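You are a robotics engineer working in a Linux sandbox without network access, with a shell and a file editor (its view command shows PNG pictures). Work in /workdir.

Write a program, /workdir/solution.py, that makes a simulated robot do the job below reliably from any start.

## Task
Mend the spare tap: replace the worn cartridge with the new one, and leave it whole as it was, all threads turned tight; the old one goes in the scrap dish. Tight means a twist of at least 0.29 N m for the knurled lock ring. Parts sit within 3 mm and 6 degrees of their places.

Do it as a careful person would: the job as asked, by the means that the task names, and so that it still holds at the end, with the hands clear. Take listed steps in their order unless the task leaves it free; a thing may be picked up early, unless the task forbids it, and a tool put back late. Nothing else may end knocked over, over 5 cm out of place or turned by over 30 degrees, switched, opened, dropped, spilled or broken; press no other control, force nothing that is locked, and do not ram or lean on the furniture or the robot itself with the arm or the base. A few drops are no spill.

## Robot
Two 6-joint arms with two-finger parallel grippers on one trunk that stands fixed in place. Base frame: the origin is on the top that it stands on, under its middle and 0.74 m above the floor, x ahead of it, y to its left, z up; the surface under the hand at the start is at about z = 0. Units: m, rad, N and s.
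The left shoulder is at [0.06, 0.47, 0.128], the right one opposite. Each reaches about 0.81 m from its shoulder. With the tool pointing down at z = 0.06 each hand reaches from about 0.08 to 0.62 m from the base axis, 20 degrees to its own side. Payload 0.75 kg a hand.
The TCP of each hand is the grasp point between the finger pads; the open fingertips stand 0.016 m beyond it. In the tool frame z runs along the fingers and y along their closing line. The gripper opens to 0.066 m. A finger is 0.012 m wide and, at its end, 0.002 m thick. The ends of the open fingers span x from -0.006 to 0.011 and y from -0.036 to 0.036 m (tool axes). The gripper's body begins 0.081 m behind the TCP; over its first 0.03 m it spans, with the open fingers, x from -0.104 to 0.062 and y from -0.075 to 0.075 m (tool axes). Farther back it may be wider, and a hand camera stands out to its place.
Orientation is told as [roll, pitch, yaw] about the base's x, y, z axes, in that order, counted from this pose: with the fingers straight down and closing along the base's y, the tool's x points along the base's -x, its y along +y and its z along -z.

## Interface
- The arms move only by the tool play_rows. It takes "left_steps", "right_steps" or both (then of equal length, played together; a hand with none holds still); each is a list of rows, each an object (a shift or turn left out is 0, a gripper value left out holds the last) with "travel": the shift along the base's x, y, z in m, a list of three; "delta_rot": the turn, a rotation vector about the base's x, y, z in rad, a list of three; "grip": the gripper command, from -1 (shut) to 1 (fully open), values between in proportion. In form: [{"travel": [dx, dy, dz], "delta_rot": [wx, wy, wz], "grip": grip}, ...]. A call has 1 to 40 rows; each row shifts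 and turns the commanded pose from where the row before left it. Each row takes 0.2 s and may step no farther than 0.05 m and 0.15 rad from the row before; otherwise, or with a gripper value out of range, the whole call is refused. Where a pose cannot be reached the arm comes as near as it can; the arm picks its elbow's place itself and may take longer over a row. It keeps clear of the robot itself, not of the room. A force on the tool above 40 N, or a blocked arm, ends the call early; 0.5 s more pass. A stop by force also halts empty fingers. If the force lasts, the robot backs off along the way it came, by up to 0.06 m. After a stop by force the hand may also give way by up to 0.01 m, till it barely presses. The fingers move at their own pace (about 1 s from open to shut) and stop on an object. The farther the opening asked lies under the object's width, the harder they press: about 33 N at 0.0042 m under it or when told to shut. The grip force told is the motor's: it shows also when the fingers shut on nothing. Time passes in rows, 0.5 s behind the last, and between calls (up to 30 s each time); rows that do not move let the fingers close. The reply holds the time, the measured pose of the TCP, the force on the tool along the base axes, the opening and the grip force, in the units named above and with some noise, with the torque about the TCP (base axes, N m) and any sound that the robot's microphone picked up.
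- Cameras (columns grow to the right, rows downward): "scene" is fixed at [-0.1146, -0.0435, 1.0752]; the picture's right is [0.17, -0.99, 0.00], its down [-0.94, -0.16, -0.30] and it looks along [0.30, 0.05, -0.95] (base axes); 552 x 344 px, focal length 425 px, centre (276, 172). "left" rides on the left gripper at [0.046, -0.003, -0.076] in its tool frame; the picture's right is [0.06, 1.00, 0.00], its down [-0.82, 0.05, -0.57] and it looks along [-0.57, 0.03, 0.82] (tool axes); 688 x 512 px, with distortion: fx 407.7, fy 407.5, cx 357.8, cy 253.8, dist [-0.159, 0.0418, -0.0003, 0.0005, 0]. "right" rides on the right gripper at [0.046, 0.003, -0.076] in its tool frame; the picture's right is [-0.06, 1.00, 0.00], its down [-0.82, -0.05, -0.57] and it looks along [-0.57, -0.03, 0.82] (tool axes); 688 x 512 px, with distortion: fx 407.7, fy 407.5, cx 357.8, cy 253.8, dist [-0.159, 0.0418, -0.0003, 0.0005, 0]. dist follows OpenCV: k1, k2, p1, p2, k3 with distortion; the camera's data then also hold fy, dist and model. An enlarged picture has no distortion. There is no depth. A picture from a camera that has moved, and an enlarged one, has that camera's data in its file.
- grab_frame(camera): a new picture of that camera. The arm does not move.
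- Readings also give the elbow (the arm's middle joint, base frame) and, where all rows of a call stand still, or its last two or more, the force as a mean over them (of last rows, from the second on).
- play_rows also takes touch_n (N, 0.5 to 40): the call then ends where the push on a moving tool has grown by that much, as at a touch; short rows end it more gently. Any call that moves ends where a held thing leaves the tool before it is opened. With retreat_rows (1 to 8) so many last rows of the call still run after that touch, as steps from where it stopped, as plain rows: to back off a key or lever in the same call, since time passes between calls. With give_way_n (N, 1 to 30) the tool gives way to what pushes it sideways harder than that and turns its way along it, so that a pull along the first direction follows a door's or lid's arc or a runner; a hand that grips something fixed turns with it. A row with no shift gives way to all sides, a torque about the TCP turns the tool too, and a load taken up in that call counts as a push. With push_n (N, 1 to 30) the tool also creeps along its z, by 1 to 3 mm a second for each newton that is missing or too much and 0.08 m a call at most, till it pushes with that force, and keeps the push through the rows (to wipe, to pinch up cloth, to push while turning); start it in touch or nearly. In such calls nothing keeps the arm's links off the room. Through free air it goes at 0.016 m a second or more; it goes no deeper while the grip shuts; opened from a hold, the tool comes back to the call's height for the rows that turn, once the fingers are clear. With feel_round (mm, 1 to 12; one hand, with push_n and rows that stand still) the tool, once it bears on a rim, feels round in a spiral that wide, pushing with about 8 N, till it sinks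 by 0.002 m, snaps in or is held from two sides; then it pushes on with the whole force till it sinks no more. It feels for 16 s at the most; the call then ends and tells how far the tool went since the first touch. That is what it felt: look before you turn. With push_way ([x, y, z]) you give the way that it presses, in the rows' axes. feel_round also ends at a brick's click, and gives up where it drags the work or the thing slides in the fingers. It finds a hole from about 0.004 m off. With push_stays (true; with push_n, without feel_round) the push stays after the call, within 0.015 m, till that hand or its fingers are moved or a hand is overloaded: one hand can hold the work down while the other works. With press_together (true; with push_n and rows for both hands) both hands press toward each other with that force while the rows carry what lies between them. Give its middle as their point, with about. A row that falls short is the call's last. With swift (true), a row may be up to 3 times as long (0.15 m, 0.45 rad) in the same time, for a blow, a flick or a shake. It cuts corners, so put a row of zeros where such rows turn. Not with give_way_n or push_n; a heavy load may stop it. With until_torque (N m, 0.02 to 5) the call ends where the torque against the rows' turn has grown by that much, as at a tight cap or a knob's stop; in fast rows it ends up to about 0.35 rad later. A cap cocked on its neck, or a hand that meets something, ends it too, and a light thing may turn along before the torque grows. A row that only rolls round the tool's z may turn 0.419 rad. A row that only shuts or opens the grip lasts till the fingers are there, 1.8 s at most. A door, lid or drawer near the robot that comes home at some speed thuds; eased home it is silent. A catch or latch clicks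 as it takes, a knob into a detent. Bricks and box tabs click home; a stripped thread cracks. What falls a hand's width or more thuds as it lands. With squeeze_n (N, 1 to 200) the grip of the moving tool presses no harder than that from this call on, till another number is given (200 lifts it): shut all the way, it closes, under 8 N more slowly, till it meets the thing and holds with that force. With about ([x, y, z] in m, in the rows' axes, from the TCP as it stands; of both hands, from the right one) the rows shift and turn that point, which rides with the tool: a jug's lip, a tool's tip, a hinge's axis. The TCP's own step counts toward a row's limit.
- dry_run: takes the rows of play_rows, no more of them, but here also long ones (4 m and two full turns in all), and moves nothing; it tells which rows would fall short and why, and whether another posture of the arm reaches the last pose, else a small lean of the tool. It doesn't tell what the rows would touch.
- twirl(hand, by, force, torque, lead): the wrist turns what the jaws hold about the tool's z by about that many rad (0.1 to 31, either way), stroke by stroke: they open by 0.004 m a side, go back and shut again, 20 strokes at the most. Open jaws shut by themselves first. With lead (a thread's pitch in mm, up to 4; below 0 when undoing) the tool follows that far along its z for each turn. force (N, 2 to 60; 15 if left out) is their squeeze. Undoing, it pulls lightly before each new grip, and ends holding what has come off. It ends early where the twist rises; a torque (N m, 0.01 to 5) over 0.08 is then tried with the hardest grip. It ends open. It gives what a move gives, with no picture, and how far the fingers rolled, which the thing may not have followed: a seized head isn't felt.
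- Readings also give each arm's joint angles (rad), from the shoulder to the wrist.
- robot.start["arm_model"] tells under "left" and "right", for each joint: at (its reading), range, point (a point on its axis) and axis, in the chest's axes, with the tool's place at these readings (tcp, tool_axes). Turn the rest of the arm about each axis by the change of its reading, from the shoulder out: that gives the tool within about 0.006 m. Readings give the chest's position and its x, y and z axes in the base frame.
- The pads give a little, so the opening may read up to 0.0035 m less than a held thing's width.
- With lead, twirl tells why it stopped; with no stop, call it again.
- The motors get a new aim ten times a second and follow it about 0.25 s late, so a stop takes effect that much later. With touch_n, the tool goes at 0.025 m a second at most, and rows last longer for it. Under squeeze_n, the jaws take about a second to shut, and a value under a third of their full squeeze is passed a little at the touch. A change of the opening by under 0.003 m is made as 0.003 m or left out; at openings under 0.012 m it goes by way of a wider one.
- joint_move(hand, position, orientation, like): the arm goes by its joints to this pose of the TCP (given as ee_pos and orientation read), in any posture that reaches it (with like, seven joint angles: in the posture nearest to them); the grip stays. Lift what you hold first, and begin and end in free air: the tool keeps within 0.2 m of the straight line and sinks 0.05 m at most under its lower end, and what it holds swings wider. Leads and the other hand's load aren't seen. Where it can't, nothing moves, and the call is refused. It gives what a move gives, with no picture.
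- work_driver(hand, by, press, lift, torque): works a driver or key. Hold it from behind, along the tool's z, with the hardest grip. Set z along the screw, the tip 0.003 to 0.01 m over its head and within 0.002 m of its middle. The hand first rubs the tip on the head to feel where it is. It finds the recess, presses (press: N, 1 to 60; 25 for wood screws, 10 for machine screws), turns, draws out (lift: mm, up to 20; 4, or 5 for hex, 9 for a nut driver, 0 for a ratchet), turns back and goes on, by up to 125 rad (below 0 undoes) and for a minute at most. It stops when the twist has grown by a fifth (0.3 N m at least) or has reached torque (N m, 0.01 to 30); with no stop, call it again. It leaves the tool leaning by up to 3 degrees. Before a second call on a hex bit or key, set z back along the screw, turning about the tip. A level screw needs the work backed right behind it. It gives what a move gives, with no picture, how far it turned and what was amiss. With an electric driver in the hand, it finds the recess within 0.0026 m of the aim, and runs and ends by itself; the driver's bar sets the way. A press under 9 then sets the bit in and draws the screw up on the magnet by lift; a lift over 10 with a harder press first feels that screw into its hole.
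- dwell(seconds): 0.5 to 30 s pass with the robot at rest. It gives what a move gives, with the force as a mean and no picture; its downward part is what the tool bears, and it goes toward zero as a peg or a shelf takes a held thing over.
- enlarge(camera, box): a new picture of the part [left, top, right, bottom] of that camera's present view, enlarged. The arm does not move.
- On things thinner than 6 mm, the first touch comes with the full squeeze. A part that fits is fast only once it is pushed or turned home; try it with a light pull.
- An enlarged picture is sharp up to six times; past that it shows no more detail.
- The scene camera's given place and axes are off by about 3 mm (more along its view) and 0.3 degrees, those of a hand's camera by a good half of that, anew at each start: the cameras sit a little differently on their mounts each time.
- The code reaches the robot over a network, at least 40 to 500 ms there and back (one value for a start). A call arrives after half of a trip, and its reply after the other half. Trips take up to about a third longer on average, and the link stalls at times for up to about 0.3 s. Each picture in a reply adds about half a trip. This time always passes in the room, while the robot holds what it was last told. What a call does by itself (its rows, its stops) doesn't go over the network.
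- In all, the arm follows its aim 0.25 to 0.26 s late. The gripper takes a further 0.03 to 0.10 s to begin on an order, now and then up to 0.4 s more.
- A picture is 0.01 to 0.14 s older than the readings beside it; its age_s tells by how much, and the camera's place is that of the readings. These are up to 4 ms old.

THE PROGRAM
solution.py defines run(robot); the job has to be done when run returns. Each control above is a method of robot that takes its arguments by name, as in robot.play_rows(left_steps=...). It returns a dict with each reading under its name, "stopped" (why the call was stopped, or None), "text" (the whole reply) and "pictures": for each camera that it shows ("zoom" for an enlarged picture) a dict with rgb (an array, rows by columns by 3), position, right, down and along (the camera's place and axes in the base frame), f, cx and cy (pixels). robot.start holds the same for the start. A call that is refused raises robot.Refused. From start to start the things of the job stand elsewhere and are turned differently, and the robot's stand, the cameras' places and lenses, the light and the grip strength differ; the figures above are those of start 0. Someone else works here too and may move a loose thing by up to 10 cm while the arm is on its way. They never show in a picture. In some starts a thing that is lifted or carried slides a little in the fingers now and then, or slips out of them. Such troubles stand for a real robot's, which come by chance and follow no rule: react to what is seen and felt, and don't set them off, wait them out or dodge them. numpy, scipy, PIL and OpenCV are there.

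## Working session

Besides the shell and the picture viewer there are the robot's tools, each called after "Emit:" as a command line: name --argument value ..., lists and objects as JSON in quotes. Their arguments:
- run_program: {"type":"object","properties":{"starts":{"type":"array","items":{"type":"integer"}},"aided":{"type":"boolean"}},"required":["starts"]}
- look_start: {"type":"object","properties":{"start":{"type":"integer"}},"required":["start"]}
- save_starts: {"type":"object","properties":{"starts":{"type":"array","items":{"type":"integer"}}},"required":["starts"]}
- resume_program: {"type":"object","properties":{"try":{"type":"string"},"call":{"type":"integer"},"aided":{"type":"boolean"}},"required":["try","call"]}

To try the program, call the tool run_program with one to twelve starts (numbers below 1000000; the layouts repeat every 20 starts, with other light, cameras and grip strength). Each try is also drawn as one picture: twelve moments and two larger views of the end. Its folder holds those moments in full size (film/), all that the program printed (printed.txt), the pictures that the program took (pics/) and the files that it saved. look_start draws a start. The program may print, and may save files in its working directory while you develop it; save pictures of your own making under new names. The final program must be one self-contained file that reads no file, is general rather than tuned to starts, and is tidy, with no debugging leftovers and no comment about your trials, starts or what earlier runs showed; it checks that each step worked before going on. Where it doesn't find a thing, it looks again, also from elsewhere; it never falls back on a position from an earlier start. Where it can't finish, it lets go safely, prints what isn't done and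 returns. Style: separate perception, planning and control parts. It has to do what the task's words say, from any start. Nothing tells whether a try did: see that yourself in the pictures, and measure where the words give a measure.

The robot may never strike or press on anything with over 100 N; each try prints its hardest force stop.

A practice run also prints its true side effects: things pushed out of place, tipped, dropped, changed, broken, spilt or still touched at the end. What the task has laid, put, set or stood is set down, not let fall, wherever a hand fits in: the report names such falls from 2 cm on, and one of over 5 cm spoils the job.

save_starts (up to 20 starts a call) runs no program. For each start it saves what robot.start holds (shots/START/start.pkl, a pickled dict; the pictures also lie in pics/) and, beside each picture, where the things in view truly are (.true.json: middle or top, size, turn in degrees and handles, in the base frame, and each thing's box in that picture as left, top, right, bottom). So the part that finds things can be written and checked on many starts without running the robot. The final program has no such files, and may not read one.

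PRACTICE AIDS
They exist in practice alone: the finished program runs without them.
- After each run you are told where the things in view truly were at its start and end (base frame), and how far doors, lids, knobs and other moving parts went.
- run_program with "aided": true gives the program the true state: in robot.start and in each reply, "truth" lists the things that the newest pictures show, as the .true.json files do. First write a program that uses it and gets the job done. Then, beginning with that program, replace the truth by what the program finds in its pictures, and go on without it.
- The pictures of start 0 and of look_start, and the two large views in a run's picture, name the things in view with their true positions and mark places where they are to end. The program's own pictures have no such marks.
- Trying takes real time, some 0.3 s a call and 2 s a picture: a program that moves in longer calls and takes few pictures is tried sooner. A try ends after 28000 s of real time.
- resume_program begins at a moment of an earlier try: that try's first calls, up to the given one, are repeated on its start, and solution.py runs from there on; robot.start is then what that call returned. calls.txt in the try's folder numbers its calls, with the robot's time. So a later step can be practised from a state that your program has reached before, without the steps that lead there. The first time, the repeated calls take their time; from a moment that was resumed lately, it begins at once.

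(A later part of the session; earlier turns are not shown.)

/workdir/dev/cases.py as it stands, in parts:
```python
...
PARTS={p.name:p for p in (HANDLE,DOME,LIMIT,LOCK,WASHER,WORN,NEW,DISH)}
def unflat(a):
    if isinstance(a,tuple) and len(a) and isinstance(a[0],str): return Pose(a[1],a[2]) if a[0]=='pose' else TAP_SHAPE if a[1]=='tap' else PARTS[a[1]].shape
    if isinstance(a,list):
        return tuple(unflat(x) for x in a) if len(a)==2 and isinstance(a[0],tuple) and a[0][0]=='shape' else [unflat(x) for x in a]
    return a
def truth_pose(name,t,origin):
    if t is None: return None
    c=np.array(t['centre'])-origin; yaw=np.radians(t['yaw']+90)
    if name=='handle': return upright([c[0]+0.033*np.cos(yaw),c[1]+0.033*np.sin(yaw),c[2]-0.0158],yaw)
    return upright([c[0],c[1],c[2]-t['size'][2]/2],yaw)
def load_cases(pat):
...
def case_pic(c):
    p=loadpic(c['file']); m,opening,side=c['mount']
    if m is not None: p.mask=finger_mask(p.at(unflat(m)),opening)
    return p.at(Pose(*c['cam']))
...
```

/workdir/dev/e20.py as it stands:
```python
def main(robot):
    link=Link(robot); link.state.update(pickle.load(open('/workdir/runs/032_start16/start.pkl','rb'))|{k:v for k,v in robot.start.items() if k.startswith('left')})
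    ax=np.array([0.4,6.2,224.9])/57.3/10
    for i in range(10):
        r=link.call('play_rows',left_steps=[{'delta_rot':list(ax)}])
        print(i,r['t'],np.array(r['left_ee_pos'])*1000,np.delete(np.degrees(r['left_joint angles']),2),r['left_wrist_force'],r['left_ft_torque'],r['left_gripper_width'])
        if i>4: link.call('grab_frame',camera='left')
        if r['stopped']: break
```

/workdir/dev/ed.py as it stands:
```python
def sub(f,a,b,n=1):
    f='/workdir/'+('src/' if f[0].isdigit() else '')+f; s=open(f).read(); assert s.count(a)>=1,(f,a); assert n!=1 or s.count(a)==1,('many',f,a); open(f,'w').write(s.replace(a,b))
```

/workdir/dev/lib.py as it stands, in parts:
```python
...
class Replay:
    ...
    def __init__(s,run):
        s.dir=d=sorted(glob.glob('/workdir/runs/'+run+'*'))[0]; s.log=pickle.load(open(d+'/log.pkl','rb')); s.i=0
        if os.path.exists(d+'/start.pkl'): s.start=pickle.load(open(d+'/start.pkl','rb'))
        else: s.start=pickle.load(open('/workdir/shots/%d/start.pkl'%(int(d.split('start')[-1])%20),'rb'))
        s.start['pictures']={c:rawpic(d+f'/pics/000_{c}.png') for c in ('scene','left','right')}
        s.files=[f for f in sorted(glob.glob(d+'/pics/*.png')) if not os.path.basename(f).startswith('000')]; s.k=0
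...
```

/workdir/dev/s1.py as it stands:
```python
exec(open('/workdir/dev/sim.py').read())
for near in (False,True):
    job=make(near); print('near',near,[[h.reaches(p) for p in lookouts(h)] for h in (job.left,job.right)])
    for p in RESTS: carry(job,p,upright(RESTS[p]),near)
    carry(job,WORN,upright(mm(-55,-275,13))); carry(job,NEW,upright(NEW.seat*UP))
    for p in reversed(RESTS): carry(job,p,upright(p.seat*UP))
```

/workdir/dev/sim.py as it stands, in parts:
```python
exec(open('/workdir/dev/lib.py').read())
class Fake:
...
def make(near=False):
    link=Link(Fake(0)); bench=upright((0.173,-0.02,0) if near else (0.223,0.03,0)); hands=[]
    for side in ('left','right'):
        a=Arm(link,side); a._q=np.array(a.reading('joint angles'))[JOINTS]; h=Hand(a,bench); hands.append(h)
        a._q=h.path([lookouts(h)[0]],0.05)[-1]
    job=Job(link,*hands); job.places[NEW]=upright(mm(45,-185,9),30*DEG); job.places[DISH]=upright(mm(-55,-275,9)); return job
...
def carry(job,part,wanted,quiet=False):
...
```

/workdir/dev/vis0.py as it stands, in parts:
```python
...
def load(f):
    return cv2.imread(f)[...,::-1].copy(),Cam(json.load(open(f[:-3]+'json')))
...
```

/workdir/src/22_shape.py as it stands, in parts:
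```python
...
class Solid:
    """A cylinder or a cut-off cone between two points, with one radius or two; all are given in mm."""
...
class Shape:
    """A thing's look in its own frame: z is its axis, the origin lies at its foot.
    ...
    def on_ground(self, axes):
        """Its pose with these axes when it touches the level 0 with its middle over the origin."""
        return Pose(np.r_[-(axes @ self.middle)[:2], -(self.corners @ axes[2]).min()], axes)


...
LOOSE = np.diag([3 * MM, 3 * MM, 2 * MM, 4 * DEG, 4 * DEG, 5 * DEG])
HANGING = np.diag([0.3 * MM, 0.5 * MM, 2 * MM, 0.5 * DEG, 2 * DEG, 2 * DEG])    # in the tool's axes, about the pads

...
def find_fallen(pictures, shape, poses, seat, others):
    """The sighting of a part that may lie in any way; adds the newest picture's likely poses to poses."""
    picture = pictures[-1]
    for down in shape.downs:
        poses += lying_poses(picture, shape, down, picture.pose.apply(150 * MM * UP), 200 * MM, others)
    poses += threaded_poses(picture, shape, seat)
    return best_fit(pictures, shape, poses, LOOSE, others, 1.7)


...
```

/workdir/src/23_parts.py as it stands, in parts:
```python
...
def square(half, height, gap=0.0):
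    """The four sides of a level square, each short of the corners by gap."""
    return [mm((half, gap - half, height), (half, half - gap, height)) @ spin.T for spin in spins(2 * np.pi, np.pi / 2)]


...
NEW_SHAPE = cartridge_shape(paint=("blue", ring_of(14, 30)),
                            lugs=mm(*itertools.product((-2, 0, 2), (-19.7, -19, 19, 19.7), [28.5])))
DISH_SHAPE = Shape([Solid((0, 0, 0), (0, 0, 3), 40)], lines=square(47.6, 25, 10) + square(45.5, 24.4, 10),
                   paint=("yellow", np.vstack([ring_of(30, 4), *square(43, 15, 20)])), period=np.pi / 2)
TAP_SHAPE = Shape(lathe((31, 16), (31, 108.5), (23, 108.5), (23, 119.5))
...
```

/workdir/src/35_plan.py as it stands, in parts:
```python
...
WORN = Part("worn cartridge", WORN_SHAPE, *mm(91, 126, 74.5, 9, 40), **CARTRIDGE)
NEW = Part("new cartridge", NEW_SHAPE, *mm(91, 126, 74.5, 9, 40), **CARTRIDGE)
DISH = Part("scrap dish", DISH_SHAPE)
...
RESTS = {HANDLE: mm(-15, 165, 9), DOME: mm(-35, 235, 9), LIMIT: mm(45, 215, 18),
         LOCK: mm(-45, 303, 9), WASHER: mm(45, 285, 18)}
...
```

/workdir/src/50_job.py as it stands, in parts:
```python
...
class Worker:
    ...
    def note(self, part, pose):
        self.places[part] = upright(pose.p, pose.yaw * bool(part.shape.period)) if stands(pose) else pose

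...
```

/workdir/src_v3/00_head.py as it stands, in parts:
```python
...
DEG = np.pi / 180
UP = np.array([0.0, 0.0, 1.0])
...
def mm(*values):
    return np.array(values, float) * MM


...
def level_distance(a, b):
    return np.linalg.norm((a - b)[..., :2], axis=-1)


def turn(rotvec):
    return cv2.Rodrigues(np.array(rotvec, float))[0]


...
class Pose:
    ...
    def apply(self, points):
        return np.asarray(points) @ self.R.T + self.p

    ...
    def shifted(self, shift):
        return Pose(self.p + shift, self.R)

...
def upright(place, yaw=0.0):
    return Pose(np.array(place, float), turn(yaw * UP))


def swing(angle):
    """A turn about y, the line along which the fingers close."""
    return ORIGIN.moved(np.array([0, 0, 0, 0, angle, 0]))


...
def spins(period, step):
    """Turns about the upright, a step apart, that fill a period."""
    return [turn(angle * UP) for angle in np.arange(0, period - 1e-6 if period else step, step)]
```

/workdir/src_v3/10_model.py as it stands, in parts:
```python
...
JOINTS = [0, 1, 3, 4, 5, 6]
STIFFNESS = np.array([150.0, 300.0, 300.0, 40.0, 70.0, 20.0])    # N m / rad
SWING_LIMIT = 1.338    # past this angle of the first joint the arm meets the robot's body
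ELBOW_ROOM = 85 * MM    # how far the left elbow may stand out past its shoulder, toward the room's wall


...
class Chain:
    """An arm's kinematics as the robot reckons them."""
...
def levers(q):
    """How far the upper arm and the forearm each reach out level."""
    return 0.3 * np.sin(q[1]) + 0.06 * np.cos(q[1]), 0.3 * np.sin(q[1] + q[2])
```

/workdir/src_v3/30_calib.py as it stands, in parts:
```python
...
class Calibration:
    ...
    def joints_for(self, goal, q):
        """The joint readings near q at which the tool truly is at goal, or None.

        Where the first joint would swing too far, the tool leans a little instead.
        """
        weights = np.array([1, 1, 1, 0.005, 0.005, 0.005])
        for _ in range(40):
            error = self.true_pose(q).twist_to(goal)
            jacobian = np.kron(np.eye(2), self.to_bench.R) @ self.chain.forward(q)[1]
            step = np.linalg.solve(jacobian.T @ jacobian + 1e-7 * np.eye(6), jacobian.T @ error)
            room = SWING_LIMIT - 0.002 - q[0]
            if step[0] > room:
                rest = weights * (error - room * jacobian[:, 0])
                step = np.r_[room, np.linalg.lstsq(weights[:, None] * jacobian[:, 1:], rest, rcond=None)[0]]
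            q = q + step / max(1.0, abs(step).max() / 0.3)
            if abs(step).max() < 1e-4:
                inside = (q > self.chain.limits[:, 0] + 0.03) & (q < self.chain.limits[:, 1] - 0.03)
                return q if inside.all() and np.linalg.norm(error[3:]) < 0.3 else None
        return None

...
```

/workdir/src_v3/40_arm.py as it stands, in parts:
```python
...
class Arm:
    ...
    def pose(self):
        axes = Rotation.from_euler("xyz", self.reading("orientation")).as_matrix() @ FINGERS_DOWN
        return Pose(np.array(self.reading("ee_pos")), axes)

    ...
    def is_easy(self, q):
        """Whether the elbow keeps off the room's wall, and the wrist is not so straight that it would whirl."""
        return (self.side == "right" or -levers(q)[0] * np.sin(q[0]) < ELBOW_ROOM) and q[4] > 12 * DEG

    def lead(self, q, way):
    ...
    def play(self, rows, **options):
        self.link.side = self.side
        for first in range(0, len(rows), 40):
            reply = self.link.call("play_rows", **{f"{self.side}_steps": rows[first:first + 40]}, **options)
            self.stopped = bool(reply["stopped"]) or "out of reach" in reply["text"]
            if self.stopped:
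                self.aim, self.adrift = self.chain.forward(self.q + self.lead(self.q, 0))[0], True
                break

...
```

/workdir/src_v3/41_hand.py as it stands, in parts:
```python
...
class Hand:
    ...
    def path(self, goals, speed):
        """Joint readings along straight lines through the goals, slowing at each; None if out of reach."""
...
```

```bash
cd /workdir && export OMP_NUM_THREADS=1 && cat > /tmp/q.py <<'E'
exec(open('/workdir/dev/lib.py').read())
st=pickle.load(open('/workdir/shots/0/start.pkl','rb')); ch=Chain(st,'right'); print(np.degrees(ch.limits).T)
rows=[]
for d in sorted(glob.glob('/workdir/runs/04[2-6]_*')):
    log=pickle.load(open(d+'/log.pkl','rb'))
    for side in ('left','right'):
        Q=np.degrees([np.array(r[side+'_joint angles'])[JOINTS] for n,nm,k,r in log if side+'_joint angles' in r])
        i=Q[:,2].argmax()
        if Q[:,2].max()>148 or Q[:,4].max()>112: print(os.path.basename(d),side,'max elbow',Q[i].round(),'max wrist',Q[:,4].max().round())
    for n,nm,k,r in log:
        if 'body' in r.get('text','') or 'out of reach' in r.get('text',''):
            s='left' if 'left_steps' in k else 'right'
            print('   ',os.path.basename(d),n,s,np.degrees(np.array(r[s+'_joint angles'])[JOINTS]).round(),r[s+'_ee_pos'],r['text'][:260].replace('\n',' '))
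E
python3 /tmp/q.py | head -70
```

```text
[[-175. -104.    2. -175. -105. -175.]
 [ 175.   70.  178.  175.  126.  175.]]
042_start202 left max elbow [ 45. -19. 151.   2.  49. -46.] max wrist 99.0
042_start300 left max elbow [ 49. -19. 152.   0.  47. -40.] max wrist 96.0
042_start301 left max elbow [ 52. -19. 152.  -2.  45. -40.] max wrist 94.0
042_start305 left max elbow [ 49. -20. 152.   3.  46. -38.] max wrist 94.0
042_start306 left max elbow [ 48. -20. 152.   2.  47. -39.] max wrist 95.0
042_start309 left max elbow [ 50. -18. 150.  -4.  48. -39.] max wrist 97.0
042_start311 left max elbow [ 67. -16. 149.   2.  48. -23.] max wrist 104.0
042_start311 right max elbow [ 69. -27. 144.   5.  63. -24.] max wrist 114.0
042_start313 left max elbow [ 50. -19. 151.   1.  47. -41.] max wrist 96.0
042_start314 left max elbow [ 71. -16. 149.   3.  44. -20.] max wrist 98.0
042_start317 left max elbow [ 47. -19. 152.   3.  47. -42.] max wrist 96.0
042_start318 left max elbow [ 70. -14. 148.   1.  47. -22.] max wrist 101.0
042_start322 left max elbow [ 47. -17. 150.  -0.  49. -43.] max wrist 99.0
043_start1 left max elbow [ 52. -19. 152.  -2.  45. -40.] max wrist 93.0
043_start11 left max elbow [ 67. -16. 149.   2.  47. -23.] max wrist 102.0
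043_start11 right max elbow [  16.  -28.  156.   67.   56. -117.] max wrist 103.0
043_start202 left max elbow [ 47. -17. 150.   0.  50. -43.] max wrist 99.0
043_start313 left max elbow [ 50. -19. 151.   0.  47. -41.] max wrist 95.0
043_start317 left max elbow [ 47. -19. 152.   3.  47. -42.] max wrist 96.0
043_start40 left max elbow [ 48. -18. 151.   1.  47. -41.] max wrist 96.0
043_start401 left max elbow [ 53. -20. 153.  -3.  45. -39.] max wrist 94.0
043_start406 left max elbow [ 48. -20. 152.   2.  46. -39.] max wrist 95.0
043_start414 left max elbow [ 70. -16. 149.   3.  44. -21.] max wrist 98.0
043_start414 right max elbow [ 71. -27. 144.  -0.  64. -20.] max wrist 115.0
043_start423 left max elbow [ 48. -19. 152.   2.  47. -40.] max wrist 96.0
043_start427 left max elbow [ 49. -19. 152.   1.  47. -38.] max wrist 95.0
044_start411 left max elbow [ 67. -15. 148.   2.  48. -23.] max wrist 103.0
044_start500 left max elbow [ 49. -18. 151.   0.  47. -41.] max wrist 97.0
044_start501 left max elbow [ 52. -19. 153.  -2.  44. -40.] max wrist 94.0
044_start503 left max elbow [ 48. -19. 152.   2.  47. -40.] max wrist 96.0
044_start506 left max elbow [ 48. -19. 152.   2.  47. -39.] max wrist 95.0
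044_start509 left max elbow [ 50. -18. 151.  -3.  47. -41.] max wrist 97.0
044_start511 left max elbow [ 66. -16. 149.   3.  47. -24.] max wrist 103.0
044_start511 right max elbow [ 33. -32. 152.  53.  42.  87.] max wrist 115.0
044_start513 left max elbow [ 49. -19. 151.   1.  47. -42.] max wrist 95.0
044_start514 left max elbow [ 71. -16. 149.   3.  45. -19.] max wrist 98.0
044_start516 left max elbow [ 69. -15. 148.   1.  47. -20.] max wrist 102.0
044_start516 right max elbow [ 72. -26. 144.  -1.  63. -21.] max wrist 120.0
044_start517 left max elbow [ 48. -19. 152.   3.  48. -41.] max wrist 97.0
044_start518 left max elbow [ 70. -15. 148.   1.  46. -22.] max wrist 102.0
045_start500 right max elbow [ 61.  -9. 132. -10.  34.  15.] max wrist 122.0
045_start511 right max elbow [ 45. -20. 143.  26.  41. -85.] max wrist 121.0
045_start514 right max elbow [ 44. -16. 139.  26.  45.  16.] max wrist 120.0
046_start500 right max elbow [ 30. -49. 159.  51.  36. -16.] max wrist 110.0
046_start501 right max elbow [  15.  -36.  154.   57.   52. -137.] max wrist 105.0
046_start506 right max elbow [ 76. -41. 159. -49.  25.  65.] max wrist 104.0
046_start511 right max elbow [  71.  -30.  166. -100.   16.  -51.] max wrist 115.0
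    046_start511 16 right [ 71. -31. 166. -97.  16. -54.] [0.1914, -0.2487, 0.0744] t: 43.4 left_ee_pos: [0.1938, 0.3121, 0.2363] left_orientation: [-0.011, 0.01, -1.564] left_wrist_force: [1.0, -0.7, 0.1] left_ft_torque: [0.03, -0.01, 0.03] left_gripper_width: 0.066 left_finger_force: 0.1 left_joint angles: [0.867, -0.494, 0.0, 2.012, 0.002,
```

```bash
cd /workdir && export OMP_NUM_THREADS=1 && cat > /tmp/q.py <<'E'
exec(open('/workdir/dev/lib.py').read())
for d in sorted(glob.glob('/workdir/runs/0[34]*_*')):
    if not os.path.exists(d+'/log.pkl'): continue
    log=pickle.load(open(d+'/log.pkl','rb'))
    for side in ('left','right'):
        L=[(n,nm,np.degrees(np.array(r[side+'_joint angles'])[JOINTS]),r[side+'_ee_pos']) for n,nm,k,r in log if side+'_joint angles' in r]
        if not L: continue
        n,nm,q,p=max(L,key=lambda e:e[2][4])
        if q[4]>111: print(os.path.basename(d),side,n,nm,q.round(),p)
E
python3 /tmp/q.py | head -70; grep -n "^==" runs/044_start516/notes.txt | head -20; grep -n "look .* r at" runs/044_start516/notes.txt | cut -c1-90 | head -20
```

```text
032_start9 right 1 joint_move [ 49.  -1.  69.   0. 112.  49.] [0.279, -0.2188, 0.3391]
035_start9 right 1 joint_move [ 49.  -1.  69.   0. 112.  49.] [0.279, -0.2188, 0.3391]
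042_start311 right 1 joint_move [ 36. -13.  80.   0. 114.  36.] [0.2744, -0.3149, 0.3515]
042_start322 right 1 joint_move [ 50.   8.  61.   0. 111.  50.] [0.3058, -0.1783, 0.322]
043_start414 right 1 joint_move [  3. -14.  80.  -0. 115.   2.] [0.3146, -0.4593, 0.3575]
044_start511 right 1 joint_move [ 36.  -9.  75.   0. 115.  36.] [0.2866, -0.3043, 0.3588]
044_start516 right 1 joint_move [ 18. -17.  77.  -0. 120.  17.] [0.2787, -0.4009, 0.3806]
045_start500 right 28 play_rows [ 66.  36.  43.  -8. 122.  -8.] [0.263, -0.0729, 0.2086]
045_start511 right 39 play_rows [  48.   23.   58.   13.  121. -100.] [0.2931, -0.1521, 0.2445]
045_start514 right 29 play_rows [  63.   25.   60.   -3.  120. -107.] [0.2478, -0.1212, 0.2206]
046_start511 right 1 joint_move [ 36.  -9.  75.   0. 115.  36.] [0.2866, -0.3043, 0.3588]
1:== 0 find the new cartridge and the dish (call 2, t 6)
6:== 1 find the tap (call 6, t 13)
9:== 2 take off the handle (call 11, t 24)
22:== 3 take off the cover dome (call 25, t 56)
36:== 4 take off the heat limit ring (call 41, t 94)
54:== 5 take off the lock ring (call 65, t 148)
75:== 6 take off the thrust ring (call 105, t 248)
91:== 7 put the worn cartridge in the scrap dish (call 120, t 286)
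107:== 8 fit the new cartridge (call 135, t 323)
119:== 9 put back the thrust ring (call 156, t 369)
132:== 10 put back the lock ring (call 171, t 405)
154:== 11 put back the heat limit ring (call 235, t 562)
166:== 12 put back the cover dome (call 252, t 600)
183:== 13 put back the handle (call 276, t 657)
199:== 14 take the hands away (call 299, t 711)
200:== DONE (call 301, t 718)
2:  look 4 r at [  17 -322  193] 260 0.99 inn [-3.7  2.3  2.4] st [ 0.1  1.3 -0. ]
5:  look 6 r at [  -1 -221  211] 227 0.99 inn [-0.8 -0.1  1.2] st [-0.   1.1 -0. ]
92:  look 122 r at [  0  -2 192] 90 0.94 inn [-0.3  0.9 -0.8] st [-0.1  0.7 -0. ]
97:  look 129 r at [ -53 -276  167] 84 1.00 inn [-0.8 -0.1  0. ] st [-0.1  0.8 -0. ]
103:  look 135 r at [ -53 -275  112] 113 1.00 inn [-0.2 -0.2 -0.4] st [-0.2  0.8  0. ]
108:  look 137 r at [  45 -183  112] 85 1.00 inn [ 0.8  0.3 -0.9] st [-0.1  0.7  0. ]
113:  look 143 r at [  1  -2 205] 70 1.00 inn [-0.  -0.6  1.1] st [-0.2  0.6  0. ]
117:  look 156 r at [  1  -1 191] 89 0.94 inn [-0.   0.2  0.2] st [-0.2  0.4 -0. ]
```

```bash
cd /workdir && export OMP_NUM_THREADS=1 && cp -r src src_v4 && python3 - <<'E'
exec(open('dev/ed.py').read())
sub('23_parts.py','''DISH_SHAPE = Shape([Solid((0, 0, 0), (0, 0, 3), 40)], lines=square(47.6, 25, 10) + square(45.5, 24.4, 10),
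''','''DISH_CORNERS = [mm((47, 42, 25), (42, 47, 25)) @ spin.T for spin in spins(2 * np.pi, np.pi / 2)]
DISH_SHAPE = Shape([Solid((0, 0, 0), (0, 0, 3), 40)],
                   lines=square(47.6, 25, 10) + square(45.5, 24.4, 10) + DISH_CORNERS,
''')
sub('10_model.py','''SWING_LIMIT = 1.338    # past this angle of the first joint the arm meets the robot's body
''','''SWING_LIMIT = 1.338    # past this angle of the first joint the arm meets the robot's body
FOLD_LIMIT = 162 * DEG    # and past this one of the elbow the hand does
''')
sub('40_arm.py','''        """Whether the elbow keeps off the room's wall, and the wrist is not so straight that it would whirl."""
        return (self.side == "right" or -levers(q)[0] * np.sin(q[0]) < ELBOW_ROOM) and q[4] > 12 * DEG
''','''        """Whether the arm keeps off the room's wall and the robot, and the wrist is not so straight as to whirl."""
        off_the_wall = self.side == "right" or -levers(q)[0] * np.sin(q[0]) < ELBOW_ROOM
        return off_the_wall and q[2] < FOLD_LIMIT and q[4] > 12 * DEG
''')
sub('30_calib.py','''        weights = np.array([1, 1, 1, 0.005, 0.005, 0.005])
''','''        weights = np.array([1, 1, 1, 0.005, 0.005, 0.005])
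        low, high = self.chain.limits.T
''')
sub('30_calib.py','''                inside = (q > self.chain.limits[:, 0] + 0.03) & (q < self.chain.limits[:, 1] - 0.03)
''','''                inside = (q > low + 0.03) & (q < high - 0.03)
''')
E
grep -n "045_start511" -r runs/045_start511/notes.txt | head -1; sed -n 1,200p runs/045_start511/notes.txt | cut -c1-170 | tail -42 | head -30
```

```text
== topple 0 (call 6)
  look 8 r at [  45 -183  107] 79 1.00 inn [ 0.2 -0.  -0.5] st [ 0.1  0.8 -0. ]
    near new cartridge 0.80 99 [  44.7 -184.8    8.1] err [-0.3  0.2 -1.4] -1.0
  pick 8 r new cartridge w9 cost 0 [  45 -185   83] yaw 119 pitch -0 roll -0
== recover 0 (call 14)
DROP dir 262.43213050281145
  look 16 r at [ -30 -270  170] 191 0.97 inn [-0.1 -0.4  0.4] st [-0.1  0.9 -0. ]
    fallen new cartridge 0.91 63 [  40.3 -186.    10.4] err [ 0.3 -0.   0.9] -2.1 1s
  look 18 r at [  -1 -220  210] 219 0.96 inn [-0.4  0.2  0.2] st [ 0.   0.6 -0. ]
    fallen new cartridge 0.82 162 [  40.1 -186.3   10.7] err [ 0.1 -0.3  1.2] 1.1 2s
  look 20 r at [  40 -186  111] 81 0.96 inn [ 0.3 -0.  -0.4] st [ 0.   0.6 -0. ]
    near new cartridge 0.84 100 [  39.9 -186.3   10.4] err [-0.1 -0.3  0.9] -0.3
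DROP end tilt 0 call 20
== topple 1 (call 20)
  look 21 r at [  40 -186  111] 83 0.99 inn [ 0.1 -0.  -0.1] st [ 0.   0.6 -0. ]
    near new cartridge 0.83 100 [  39.9 -186.2   10.1] err [-0.1 -0.2  0.6] -0.5
  pick 21 r new cartridge w9 cost 0 [  40 -186   85] yaw 111 pitch -0 roll -0
== recover 1 (call 27)
DROP dir 393.4087065839991
Trying again: the right arm cannot reach a pose.
Trying again: the right arm cannot reach a pose.
Trying again: the right arm cannot reach a pose.
Trying again: the right arm cannot reach a pose.
Trying again: the right arm cannot reach a pose.
Trying again: the right arm cannot reach a pose.
Trying again: the right arm cannot reach a pose.
Trying again: the right arm cannot reach a pose.
Trying again: the right arm cannot reach a pose.
Trying again: the right arm cannot reach a pose.
Trying again: the right arm cannot reach a pose.
```

```bash
cd /workdir && export OMP_NUM_THREADS=1 && cp src_v4/30_calib.py src/30_calib.py && python3 - <<'E'
exec(open('dev/ed.py').read())
sub('22_shape.py','''    """The sighting of a part that may lie in any way; adds the newest picture's likely poses to poses."""
    picture = pictures[-1]
    for down in shape.downs:
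''','''    """The sighting of a part that may lie or lean in any way; adds the newest picture's likely poses to poses."""
    picture = pictures[-1]
    for down in (*shape.downs, *(PROPPED if len(pictures) > 2 else ())):
''')
sub('22_shape.py','''HANGING = np.diag(''','''PROPPED = [swing(-tilt * DEG).apply(-UP) for tilt in (20, 58, 74)]    # what points down when a part leans on something
HANGING = np.diag(''')
E
cat > dev/f1.py <<'E'
exec(open('/workdir/dev/cases.py').read())
print(PROPPED) if 'PROPPED' in globals() else 0
for pat in sys.argv[1:]:
    pics=[];poses=[];last=None
    for c in load_cases(pat):
        if c['kind']!='find_fallen': pics=[];poses=[]; continue
        if c['run']!=last: pics=[];poses=[]; last=c['run']
        a=unflat(c['args']); shape=PARTS[c['part']].shape; pics.append(case_pic(c)); t0=time.time()
        if len(pics)>6: continue
        s=find_fallen(pics,shape,poses,a[0],a[1]); t=c['truth']
        mid=s.pose.apply(shape.middle)*1000 if s.pose is not None else None
        print(c['run'],c['n'],c['part'],f"old {c['share']:.2f} new {s.share:.2f} views {s.views:.1f} mid",mid,'tilt %.0f'%np.degrees(s.pose.tilt) if mid is not None else '', 'TRUE',((np.array(t['centre'])-c['origin'])*1000,t['tilt']) if t else None,f'{time.time()-t0:.0f}s',flush=True)
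E
python3 dev/f1.py 046_start501
```

```text
[array([ 0.34,  0.  , -0.94]), array([ 0.85,  0.  , -0.53]), array([ 0.96,  0.  , -0.28])]
046_start501 17 new cartridge old 0.39 new 0.39 views 1.0 mid [  33.49 -187.34   28.14] tilt 85 TRUE (array([  31., -227.,   42.]), 60) 1s
046_start501 19 new cartridge old 0.34 new 0.34 views 1.9 mid [  31.11 -223.42   38.93] tilt 76 TRUE (array([  31., -227.,   42.]), 60) 2s
046_start501 21 new cartridge old 0.37 new 0.63 views 2.8 mid [  30.8  -226.63   41.9 ] tilt 59 TRUE (array([  31., -227.,   42.]), 60) 7s
046_start501 23 new cartridge old 0.37 new 0.78 views 3.8 mid [  30.72 -226.87   42.8 ] tilt 59 TRUE (array([  31., -227.,   42.]), 60) 12s
046_start501 25 new cartridge old 0.34 new 0.78 views 4.0 mid [  30.74 -226.87   42.8 ] tilt 59 TRUE (array([  31., -227.,   42.]), 60) 18s
046_start501 27 new cartridge old 0.33 new 0.78 views 4.0 mid [  30.74 -226.87   42.8 ] tilt 59 TRUE (array([  31., -227.,   42.]), 60) 19s
```

```bash
cd /workdir && export OMP_NUM_THREADS=1 && cat > dev/s6.py <<'E'
exec(open('/workdir/dev/sim.py').read())
for dish,foot,yaw in (((32,-281),(31,-227),-90),((-55,-275),(5,-262),180),((-55,-275),(-50,-221),-90),((-55,-275),(-2,-235),215)):
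  for near in (False,True):
    job=make(near); job.places[DISH]=upright(mm(*dish,9))
    for p in RESTS: job.places[p]=upright(RESTS[p])
    del job.places[WORN]
    ax=turn(yaw*DEG*UP)@swing(60*DEG).R@turn(0.5*UP)
    job.note(NEW,NEW_SHAPE.on_ground(ax).shifted(mm(*foot,9))); print(dish,foot,near,job.places[NEW].apply([[0,0,0],[0,0,.074]])*1000)
    for i in range(4):
        try: r=carry(job,NEW,upright(NEW.seat*UP))
        except Exception as e: print('  FAIL',e); break
        if r is None or r: break
E
python3 dev/s6.py 2>&1 | cut -c1-170; python3 dev/s1.py | tail -8 | cut -c1-170
```

```text
(32, -281) (31, -227) False [[  31.   -194.65   24.14]
 [  31.   -258.74   61.14]]
  r pick new cartridge w19 cost 41 at [  31 -239   57] yaw 89 pitch 20 roll -1 hover 125 1 rows 7 dq 9 q5 55 elbow 24 1.5s
    put [  23 -153   64] yaw -150 pitch -40 roll 0 hover 163 2 rows 30 dq 5 q5 44 elbow -1 tilt 0->0 fall 0 1.0s
  r pick new cartridge w9 cost 0 at [  28 -150   84] yaw 150 pitch -0 roll -0 hover 177 4 rows 25 dq 6 q5 35 elbow -10 0.3s
    put [  28 -150   84] yaw 150 pitch -0 roll -0 hover 181 1 rows 1 dq 0 q5 83 elbow -89 tilt 0->0 fall 0 0.4s
  r pick new cartridge w9 cost 0 at [  28 -150   84] yaw 150 pitch -0 roll -0 hover 177 1 rows 1 dq 0 q5 82 elbow -89 0.2s
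    put [  28 -150   84] yaw 150 pitch -0 roll -0 hover 181 1 rows 1 dq 0 q5 83 elbow -89 tilt 0->0 fall 0 0.4s
  r pick new cartridge w9 cost 0 at [  28 -150   84] yaw 150 pitch -0 roll -0 hover 177 1 rows 1 dq 0 q5 82 elbow -89 0.2s
    put [  28 -150   84] yaw 150 pitch -0 roll -0 hover 181 1 rows 1 dq 0 q5 83 elbow -89 tilt 0->0 fall 0 0.4s
(32, -281) (31, -227) True [[  31.   -194.65   24.14]
 [  31.   -258.74   61.14]]
  r pick new cartridge w19 cost 41 at [  31 -239   57] yaw 89 pitch 20 roll -1 hover 125 1 rows 7 dq 9 q5 59 elbow 73 0.7s
    put [  50 -153   64] yaw -150 pitch -40 roll 0 hover 163 2 rows 30 dq 5 q5 45 elbow 50 tilt 0->0 fall 0 0.5s
  r pick new cartridge w9 cost 0 at [  55 -150   84] yaw 150 pitch -0 roll -0 hover 177 5 rows 27 dq 6 q5 34 elbow 39 0.3s
    put [  0   0 166] yaw 90 pitch -0 roll -0 hover 264 3 rows 18 dq 10 q5 85 elbow -44 tilt 0->0 fall 82 0.1s
(-55, -275) (5, -262) False [[  37.35 -262.     24.14]
 [ -26.74 -262.     61.14]]
  r pick new cartridge w19 cost 34 at [  -9 -262   56] yaw 179 pitch -30 roll 1 hover 123 1 rows 20 dq 6 q5 60 elbow 45 0.4s
    put [  30 -154   65] yaw 120 pitch 30 roll 0 hover 163 2 rows 22 dq 4 q5 67 elbow 24 tilt 0->0 fall 0 0.4s
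  r pick new cartridge w9 cost 0 at [  28 -150   83] yaw 60 pitch -0 roll -0 hover 153 1 rows 16 dq 10 q5 59 elbow -40 0.2s
    put [  28 -150   84] yaw 60 pitch -0 roll -0 hover 181 1 rows 1 dq 0 q5 83 elbow -89 tilt 0->0 fall 0 0.4s
  r pick new cartridge w9 cost 0 at [  28 -150   84] yaw 60 pitch -0 roll -0 hover 153 1 rows 1 dq 0 q5 78 elbow -93 0.2s
    put [  28 -150   84] yaw 60 pitch -0 roll -0 hover 181 1 rows 1 dq 0 q5 83 elbow -89 tilt 0->0 fall 0 0.4s
  r pick new cartridge w9 cost 0 at [  28 -150   84] yaw 60 pitch -0 roll -0 hover 153 1 rows 1 dq 0 q5 78 elbow -93 0.2s
    put [  28 -150   84] yaw 60 pitch -0 roll -0 hover 181 1 rows 1 dq 0 q5 83 elbow -89 tilt 0->0 fall 0 0.4s
(-55, -275) (5, -262) True [[  37.35 -262.     24.14]
 [ -26.74 -262.     61.14]]
  r pick new cartridge w19 cost 41 at [  -7 -262   57] yaw 179 pitch -20 roll 1 hover 124 1 rows 18 dq 7 q5 66 elbow 100 0.6s
    put [  28 -156   64] yaw 90 pitch 40 roll 0 hover 162 2 rows 26 dq 5 q5 42 elbow 86 tilt 0->0 fall 0 0.4s
  r pick new cartridge w9 cost 0 at [  28 -150   84] yaw 30 pitch -0 roll -0 hover 177 1 rows 17 dq 17 q5 39 elbow 65 0.3s
    put [  0   0 166] yaw 90 pitch -0 roll -0 hover 264 3 rows 18 dq 7 q5 84 elbow -36 tilt 0->0 fall 82 0.2s
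(-55, -275) (-50, -221) False [[ -50.   -188.65   24.14]
 [ -50.   -252.74   61.14]]
  r pick new cartridge w19 cost 41 at [ -50 -233   57] yaw 89 pitch 20 roll -1 hover 125 1 rows 8 dq 9 q5 53 elbow 57 0.8s
    put [  23 -153   64] yaw -150 pitch -40 roll 0 hover 163 2 rows 30 dq 5 q5 44 elbow 36 tilt 0->0 fall 0 0.6s
  r pick new cartridge w9 cost 0 at [  28 -150   84] yaw 150 pitch -0 roll -0 hover 177 4 rows 25 dq 6 q5 35 elbow -10 0.3s
    put [  28 -150   84] yaw 150 pitch -0 roll -0 hover 181 1 rows 1 dq 0 q5 83 elbow -89 tilt 0->0 fall 0 0.4s
  r pick new cartridge w9 cost 0 at [  28 -150   84] yaw 150 pitch -0 roll -0 hover 177 1 rows 1 dq 0 q5 82 elbow -89 0.2s
    put [  28 -150   84] yaw 150 pitch -0 roll -0 hover 181 1 rows 1 dq 0 q5 83 elbow -89 tilt 0->0 fall 0 0.4s
  r pick new cartridge w9 cost 0 at [  28 -150   84] yaw 150 pitch -0 roll -0 hover 177 1 rows 1 dq 0 q5 82 elbow -89 0.2s
    put [  28 -150   84] yaw 150 pitch -0 roll -0 hover 181 1 rows 1 dq 0 q5 83 elbow -89 tilt 0->0 fall 0 0.4s
(-55, -275) (-50, -221) True [[ -50.   -188.65   24.14]
 [ -50.   -252.74   61.14]]
  r pick new cartridge w19 cost 41 at [ -50 -233   57] yaw 89 pitch 20 roll -1 hover 125 1 rows 8 dq 8 q5 57 elbow 130 0.8s
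    put [  50 -153   64] yaw -150 pitch -40 roll 0 hover 163 2 rows 30 dq 6 q5 45 elbow 103 tilt 0->0 fall 0 0.6s
  r pick new cartridge w9 cost 0 at [  55 -150   84] yaw 150 pitch -0 roll -0 hover 177 5 rows 27 dq 6 q5 34 elbow 39 0.3s
    put [  0   0 166] yaw 90 pitch -0 roll -0 hover 264 3 rows 18 dq 10 q5 85 elbow -44 tilt 0->0 fall 82 0.1s
(-55, -275) (-2, -235) False [[  24.5  -216.45   24.14]
 [ -28.   -253.21   61.14]]
  r pick new cartridge w19 cost 41 at [ -12 -242   57] yaw 34 pitch 20 roll -1 hover 125 1 rows 14 dq 12 q5 51 elbow 61 0.9s
    put [  28 -156   64] yaw -90 pitch -40 roll 0 hover 162 3 rows 33 dq 4 q5 42 elbow 33 tilt 0->0 fall 0 0.7s
  r pick new cartridge w9 cost 0 at [  28 -150   84] yaw 30 pitch -0 roll -0 hover 177 2 rows 27 dq 6 q5 46 elbow -6 0.3s
    put [  28 -150   84] yaw 30 pitch -0 roll -0 hover 181 1 rows 1 dq 0 q5 83 elbow -89 tilt 0->0 fall 0 0.4s
  r pick new cartridge w9 cost 0 at [  28 -150   84] yaw 30 pitch -0 roll -0 hover 177 1 rows 1 dq 0 q5 82 elbow -89 0.2s
    put [  28 -150   84] yaw 30 pitch -0 roll -0 hover 181 1 rows 1 dq 0 q5 83 elbow -89 tilt 0->0 fall 0 0.4s
  r pick new cartridge w9 cost 0 at [  28 -150   84] yaw 30 pitch -0 roll -0 hover 177 1 rows 1 dq 0 q5 82 elbow -89 0.2s
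    put [  28 -150   84] yaw 30 pitch -0 roll -0 hover 181 1 rows 1 dq 0 q5 83 elbow -89 tilt 0->0 fall 0 0.4s
(-55, -275) (-2, -235) True [[  24.5  -216.45   24.14]
 [ -28.   -253.21   61.14]]
  r pick new cartridge w19 cost 41 at [ -12 -242   57] yaw 34 pitch 20 roll -1 hover 125 1 rows 14 dq 14 q5 58 elbow 135 0.8s
    put [  28 -156   64] yaw -90 pitch -40 roll 0 hover 162 3 rows 33 dq 4 q5 42 elbow 100 tilt 0->0 fall 0 0.5s
  r pick new cartridge w9 cost 0 at [  28 -150   84] yaw 30 pitch -0 roll -0 hover 177 2 rows 27 dq 5 q5 48 elbow 41 0.3s
    put [  0   0 166] yaw 90 pitch -0 roll -0 hover 264 3 rows 18 dq 7 q5 84 elbow -36 tilt 0->0 fall 82 0.1s
  l pick lock ring w50 cost 0 at [-45 303  29] yaw -90 pitch -0 roll -0 hover 74 2 rows 16 dq 14 q5 59 elbow 54 0.2s
    put [  0   0 133] yaw -90 pitch -0 roll -0 hover 195 2 rows 17 dq 10 q5 62 elbow 33 tilt 0->0 fall 104 0.1s
  l pick heat limit ring w30 cost 0 at [ 45 215  36] yaw -90 pitch -0 roll -0 hover 74 3 rows 17 dq 13 q5 59 elbow -52 0.2s
    put [  0   0 152] yaw -90 pitch -0 roll -0 hover 192 2 rows 15 dq 10 q5 64 elbow -63 tilt 0->0 fall 125 0.1s
  l pick cover dome w56 cost 0 at [-35 235  45] yaw -90 pitch -0 roll -0 hover 74 2 rows 15 dq 14 q5 58 elbow -13 0.2s
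    put [  0   0 145] yaw -90 pitch -0 roll -0 hover 211 2 rows 15 dq 10 q5 66 elbow -21 tilt 0->0 fall 100 0.1s
  l pick handle w43 cost 0 at [-15 165  31] yaw -20 pitch -0 roll -0 hover 74 3 rows 19 dq 8 q5 60 elbow -76 0.2s
    put [  0   0 174] yaw -20 pitch -0 roll -0 hover 197 4 rows 19 dq 9 q5 66 elbow -81 tilt 0->0 fall 143 0.1s
```

```bash
cd /workdir && export OMP_NUM_THREADS=1 && sed -i 's/del job.places\[WORN\]/job.places[WORN]=upright(mm(dish[0]-12,dish[1]-12,13))/' dev/s6.py && python3 dev/s6.py 2>&1 | cut -c1-110 | grep -v "^ \[" ; (python3 dev/s3.py new 16 > /tmp/new.txt 2>&1 &) ; SRC=src_v3 python3 dev/s3.py new 16 > /tmp/old.txt 2>&1; sleep 20; paste /tmp/new.txt /tmp/old.txt | cut -c1-200
```

```text
(32, -281) (31, -227) False [[  31.   -194.65   24.14]
  r pick new cartridge w19 cost 41 at [  31 -239   57] yaw 89 pitch 20 roll -1 hover 115 1 rows 8 dq 10 q5 53 
    put [  -2 -195   64] yaw 120 pitch -40 roll 0 hover 152 3 rows 21 dq 5 q5 62 elbow -5 tilt 0->0 fall 0 0.6
  r pick new cartridge w9 cost 0 at [   1 -200   84] yaw 60 pitch -0 roll -0 hover 113 3 rows 22 dq 4 q5 68 el
    put [  0   0 166] yaw 90 pitch -0 roll -0 hover 203 2 rows 13 dq 10 q5 81 elbow -69 tilt 0->0 fall 82 0.1s
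(32, -281) (31, -227) True [[  31.   -194.65   24.14]
  r pick new cartridge w19 cost 41 at [  31 -239   57] yaw 89 pitch 20 roll -1 hover 115 1 rows 8 dq 11 q5 56 
    put [  50 -153   64] yaw -150 pitch -40 roll 0 hover 123 4 rows 34 dq 6 q5 38 elbow 48 tilt 0->0 fall 0 0.
  r pick new cartridge w9 cost 0 at [  55 -150   84] yaw 150 pitch -0 roll -0 hover 134 3 rows 22 dq 5 q5 33 e
    put [  0   0 166] yaw 90 pitch -0 roll -0 hover 203 3 rows 19 dq 11 q5 78 elbow -45 tilt 0->0 fall 82 0.1s
(-55, -275) (5, -262) False [[  37.35 -262.     24.14]
  r pick new cartridge w19 cost 34 at [  -9 -262   56] yaw 179 pitch -30 roll 1 hover 113 1 rows 20 dq 6 q5 58
    put [  30 -154   65] yaw 120 pitch 30 roll 0 hover 114 4 rows 28 dq 6 q5 59 elbow 21 tilt 0->0 fall 0 0.4s
  r pick new cartridge w9 cost 0 at [  28 -150   83] yaw 60 pitch -0 roll -0 hover 109 1 rows 16 dq 10 q5 56 e
    put [  0   0 166] yaw 90 pitch -0 roll -0 hover 203 3 rows 15 dq 12 q5 79 elbow -103 tilt 0->0 fall 82 0.1
(-55, -275) (5, -262) True [[  37.35 -262.     24.14]
  r pick new cartridge w36 cost 34 at [  19 -262   40] yaw 179 pitch -30 roll 1 hover 113 1 rows 20 dq 6 q5 61
    put [  28 -154   33] yaw 90 pitch 30 roll 0 hover 86 3 rows 28 dq 7 q5 34 elbow 73 tilt 0->0 fall 0 0.4s
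  r pick new cartridge w9 cost 0 at [  28 -150   84] yaw 30 pitch -0 roll -0 hover 113 1 rows 16 dq 14 q5 42 e
    put [  0   0 166] yaw 90 pitch -0 roll -0 hover 203 3 rows 17 dq 7 q5 75 elbow -49 tilt 0->0 fall 82 0.1s
(-55, -275) (-50, -221) False [[ -50.   -188.65   24.14]
  r pick new cartridge w19 cost 41 at [ -50 -233   57] yaw 89 pitch 20 roll -1 hover 115 1 rows 8 dq 9 q5 50 e
    put [  50 -172   64] yaw 150 pitch -40 roll 0 hover 131 4 rows 27 dq 4 q5 59 elbow 29 tilt 0->0 fall 0 0.4
  r pick new cartridge w9 cost 0 at [  55 -175   84] yaw 90 pitch -0 roll -0 hover 113 2 rows 20 dq 4 q5 70 el
    put [  0   0 166] yaw 90 pitch -0 roll -0 hover 203 3 rows 15 dq 9 q5 82 elbow -92 tilt 0->0 fall 82 0.1s
(-55, -275) (-50, -221) True [[ -50.   -188.65   24.14]
  r pick new cartridge w19 cost 41 at [ -50 -233   57] yaw 89 pitch 20 roll -1 hover 115 1 rows 8 dq 8 q5 54 e
    put [  25 -220   64] yaw 120 pitch -40 roll 0 hover 152 3 rows 21 dq 5 q5 63 elbow 97 tilt 0->0 fall 0 0.4
  r pick new cartridge w9 cost 0 at [  28 -225   84] yaw 60 pitch -0 roll -0 hover 113 2 rows 20 dq 4 q5 66 el
    put [  0   0 166] yaw 90 pitch -0 roll -0 hover 203 2 rows 14 dq 8 q5 79 elbow 1 tilt 0->0 fall 82 0.1s
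(-55, -275) (-2, -235) False [[  24.5  -216.45   24.14]
  r pick new cartridge w19 cost 41 at [ -12 -242   57] yaw 34 pitch 20 roll -1 hover 115 1 rows 14 dq 12 q5 49
    put [  50 -172   64] yaw 150 pitch -40 roll 0 hover 131 4 rows 34 dq 9 q5 55 elbow 33 tilt 0->0 fall 0 0.4
  r pick new cartridge w9 cost 0 at [  55 -175   84] yaw 90 pitch -0 roll -0 hover 113 2 rows 20 dq 4 q5 70 el
    put [  0   0 166] yaw 90 pitch -0 roll -0 hover 203 3 rows 15 dq 9 q5 82 elbow -92 tilt 0->0 fall 82 0.1s
(-55, -275) (-2, -235) True [[  24.5  -216.45   24.14]
  r pick new cartridge w19 cost 41 at [ -12 -242   57] yaw 34 pitch 20 roll -1 hover 115 1 rows 14 dq 14 q5 55
    put [  25 -220   64] yaw 120 pitch -40 roll 0 hover 152 3 rows 27 dq 10 q5 61 elbow 103 tilt 0->0 fall 0 0
  r pick new cartridge w9 cost 0 at [  28 -225   84] yaw 60 pitch -0 roll -0 hover 113 2 rows 20 dq 4 q5 66 el
    put [  0   0 166] yaw 90 pitch -0 roll -0 hover 203 2 rows 14 dq 8 q5 79 elbow 1 tilt 0->0 fall 82 0.1s
new 0  [ -86. -153.    9.] [ 0.  0. -1.] yaw -178 ok 1 1s	new 0  [ -86. -153.    9.] [ 0.  0. -1.] yaw -178 ok 1 1s
new 1  [  67. -309.    9.] [ 0.  0. -1.] yaw -165 ok 1 0s	new 1  [  67. -309.    9.] [ 0.  0. -1.] yaw -165 ok 1 0s
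new 2  [  30. -212.    9.] [ 0.  0. -1.] yaw -110 ok 1 0s	new 2  [  30. -212.    9.] [ 0.  0. -1.] yaw -110 ok 1 0s
new 3 near [  41. -183.    9.] [ 0.  0. -1.] yaw 104 ok 1 0s	new 3 near [  41. -183.    9.] [ 0.  0. -1.] yaw 104 ok 1 0s
new 4  [-76. -63.   9.] [1. 0. 0.] yaw -38 ok 2 4s	new 4  [-76. -63.   9.] [1. 0. 0.] yaw -38 ok 3 10s
new 5  [  48. -172.    9.] [ 0.  0. -1.] yaw -15 ok 1 0s	new 5  [  48. -172.    9.] [ 0.  0. -1.] yaw -15 ok 1 0s
new 6  [  35. -310.    9.] [1. 0. 0.] yaw -104 ok 3 3s	new 6  [  35. -310.    9.] [1. 0. 0.] yaw -104 ok 3 6s
new 7 near [  51. -158.    9.] [1. 0. 0.] yaw -167 ok 2 2s	new 7 near [  51. -158.    9.] [1. 0. 0.] yaw -167 ok 2 2s
new 8  [  49. -225.    9.] [ 0.  0. -1.] yaw -28 ok 1 0s	new 8  [  49. -225.    9.] [ 0.  0. -1.] yaw -28 ok 1 0s
new 9  [-109. -113.    9.] [1. 0. 0.] yaw 159 ok 3 8s	new 9  [-109. -113.    9.] [1. 0. 0.] yaw 159 ok 4 12s
new 10  [  41. -243.    9.] [1. 0. 0.] yaw -125 ok 3 5s	new 10  [  41. -243.    9.] [1. 0. 0.] yaw -125 ok 2 3s
new 11 near [  27. -207.    9.] [1. 0. 0.] yaw -43 ok 3 3s	new 11 near [  27. -207.    9.] [1. 0. 0.] yaw -43 ok 3 6s
new 12  [ -76. -150.    9.] [1. 0. 0.] yaw -66 ok 3 3s	new 12  [ -76. -150.    9.] [1. 0. 0.] yaw -66 ok 3 6s
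new 13  [  41. -149.    9.] [ 0.  0. -1.] yaw 93 ok 1 0s	new 13  [  41. -149.    9.] [ 0.  0. -1.] yaw 93 ok 1 0s
new 14  [  15. -186.    9.] [1. 0. 0.] yaw -109 ok 2 2s	new 14  [  15. -186.    9.] [1. 0. 0.] yaw -109 ok 2 3s
new 15 near [  26. -141.    9.] [1. 0. 0.] yaw 36 ok 3 3s	new 15 near [  26. -141.    9.] [1. 0. 0.] yaw 36 ok 3 5s
```

```bash
cd /workdir && export OMP_NUM_THREADS=1 && cat > dev/f2.py <<'E'
exec(open('/workdir/dev/cases.py').read())
for pat in sys.argv[1:]:
    out=[]
    for c in load_cases(pat):
        if c['part']!='scrap dish' or c['kind']=='find_fallen' or c['share']<0.4 or c['truth'] is None: continue
        a=unflat(c['args']); s=globals()[c['kind']](case_pic(c),DISH_SHAPE,*a); t=truth_pose('d',c['truth'],c['origin']); o=unflat(c['found'])
        out.append([c['share'],s.share,level_distance(o.p,t.p)*1000,level_distance(s.pose.p,t.p)*1000])
        if s.share<0.6 or out[-1][3]>3: print(c['run'],c['n'],c['kind'],np.array(out[-1]))
    out=np.array(out); print(pat,len(out),out.mean(0),out.min(0),out.max(0))
E
python3 dev/f2.py 044 & python3 dev/f2.py 043; wait; cat dev/full.py; cat dev/mk.sh
```

```text
044_start501 141 find_standing [ 0.49  0.46 35.77 35.77]
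044_start509 116 find_near [1.   0.96 3.01 5.54]
044_start509 116 find_near [1.   0.96 3.01 5.54]
044_start511 212 find_near [0.73 0.7  2.9  3.12]
044_start513 120 find_near [0.97 0.94 1.38 5.86]
044_start513 120 find_near [0.97 0.94 1.38 5.86]
044_start517 117 find_near [0.97 0.86 0.64 5.42]
044_start517 117 find_near [0.97 0.86 0.64 5.42]
044_start518 124 find_near [0.99 0.94 1.58 5.28]
044_start518 124 find_near [0.99 0.94 1.58 5.28]
044 90 [0.93 0.94 1.71 1.73] [0.44 0.46 0.04 0.08] [ 1.    1.   35.77 35.77]
043_start11 125 find_near [0.95 0.91 1.51 5.46]
043_start11 125 find_near [0.95 0.91 1.51 5.46]
043_start11 165 find_near [0.65 0.6  3.24 3.22]
043_start202 125 find_near [0.77 0.88 1.33 3.31]
043_start313 126 find_near [0.9  0.9  3.14 3.14]
043_start317 117 find_near [0.88 0.86 1.51 4.77]
043_start317 117 find_near [0.88 0.86 1.51 4.77]
043_start411 127 find_near [1.   0.77 1.89 3.72]
043_start411 135 find_near [0.72 0.7  5.06 5.09]
043_start411 140 find_near [0.99 0.82 2.35 4.34]
043_start411 158 find_near [0.64 0.72 5.32 4.06]
043_start411 163 find_near [1.   0.82 2.42 4.47]
043_start411 169 find_near [0.67 0.65 5.37 5.38]
043_start411 174 find_near [1.   0.84 2.34 4.4 ]
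043_start411 180 find_near [0.68 0.74 5.19 4.78]
043_start411 185 find_near [1.   0.83 2.42 4.45]
043_start411 191 find_near [0.7  0.72 5.51 4.99]
043_start411 196 find_near [0.84 0.82 4.16 4.17]
043_start411 202 find_near [0.66 0.65 5.44 5.49]
043_start411 207 find_near [0.99 0.83 2.2  4.26]
043_start411 213 find_near [0.71 0.63 1.81 5.68]
043_start411 218 find_near [1.   0.83 2.28 4.33]
043_start411 229 find_near [1.   0.82 2.32 4.35]
043_start411 235 find_near [0.72 0.73 3.89 4.94]
043_start411 240 find_near [1.   0.83 2.37 4.47]
043_start411 246 find_near [0.7  0.51 2.52 7.51]
043_start411 251 find_near [1.   0.82 2.25 4.32]
043_start414 121 find_near [0.95 0.92 1.51 5.02]
043_start414 121 find_near [0.95 0.92 1.51 5.02]
043 93 [0.92 0.89 1.48 2.04] [0.61 0.51 0.07 0.07] [1.   1.   5.51 7.51]
def main(robot):
    link=Link(robot); job=Job(link,*find_hands(link)); do_steps(job)
#!/bin/bash
cd /workdir; cat src/[0-8]*.py dev/harness.py dev/$1 > solution.py
```

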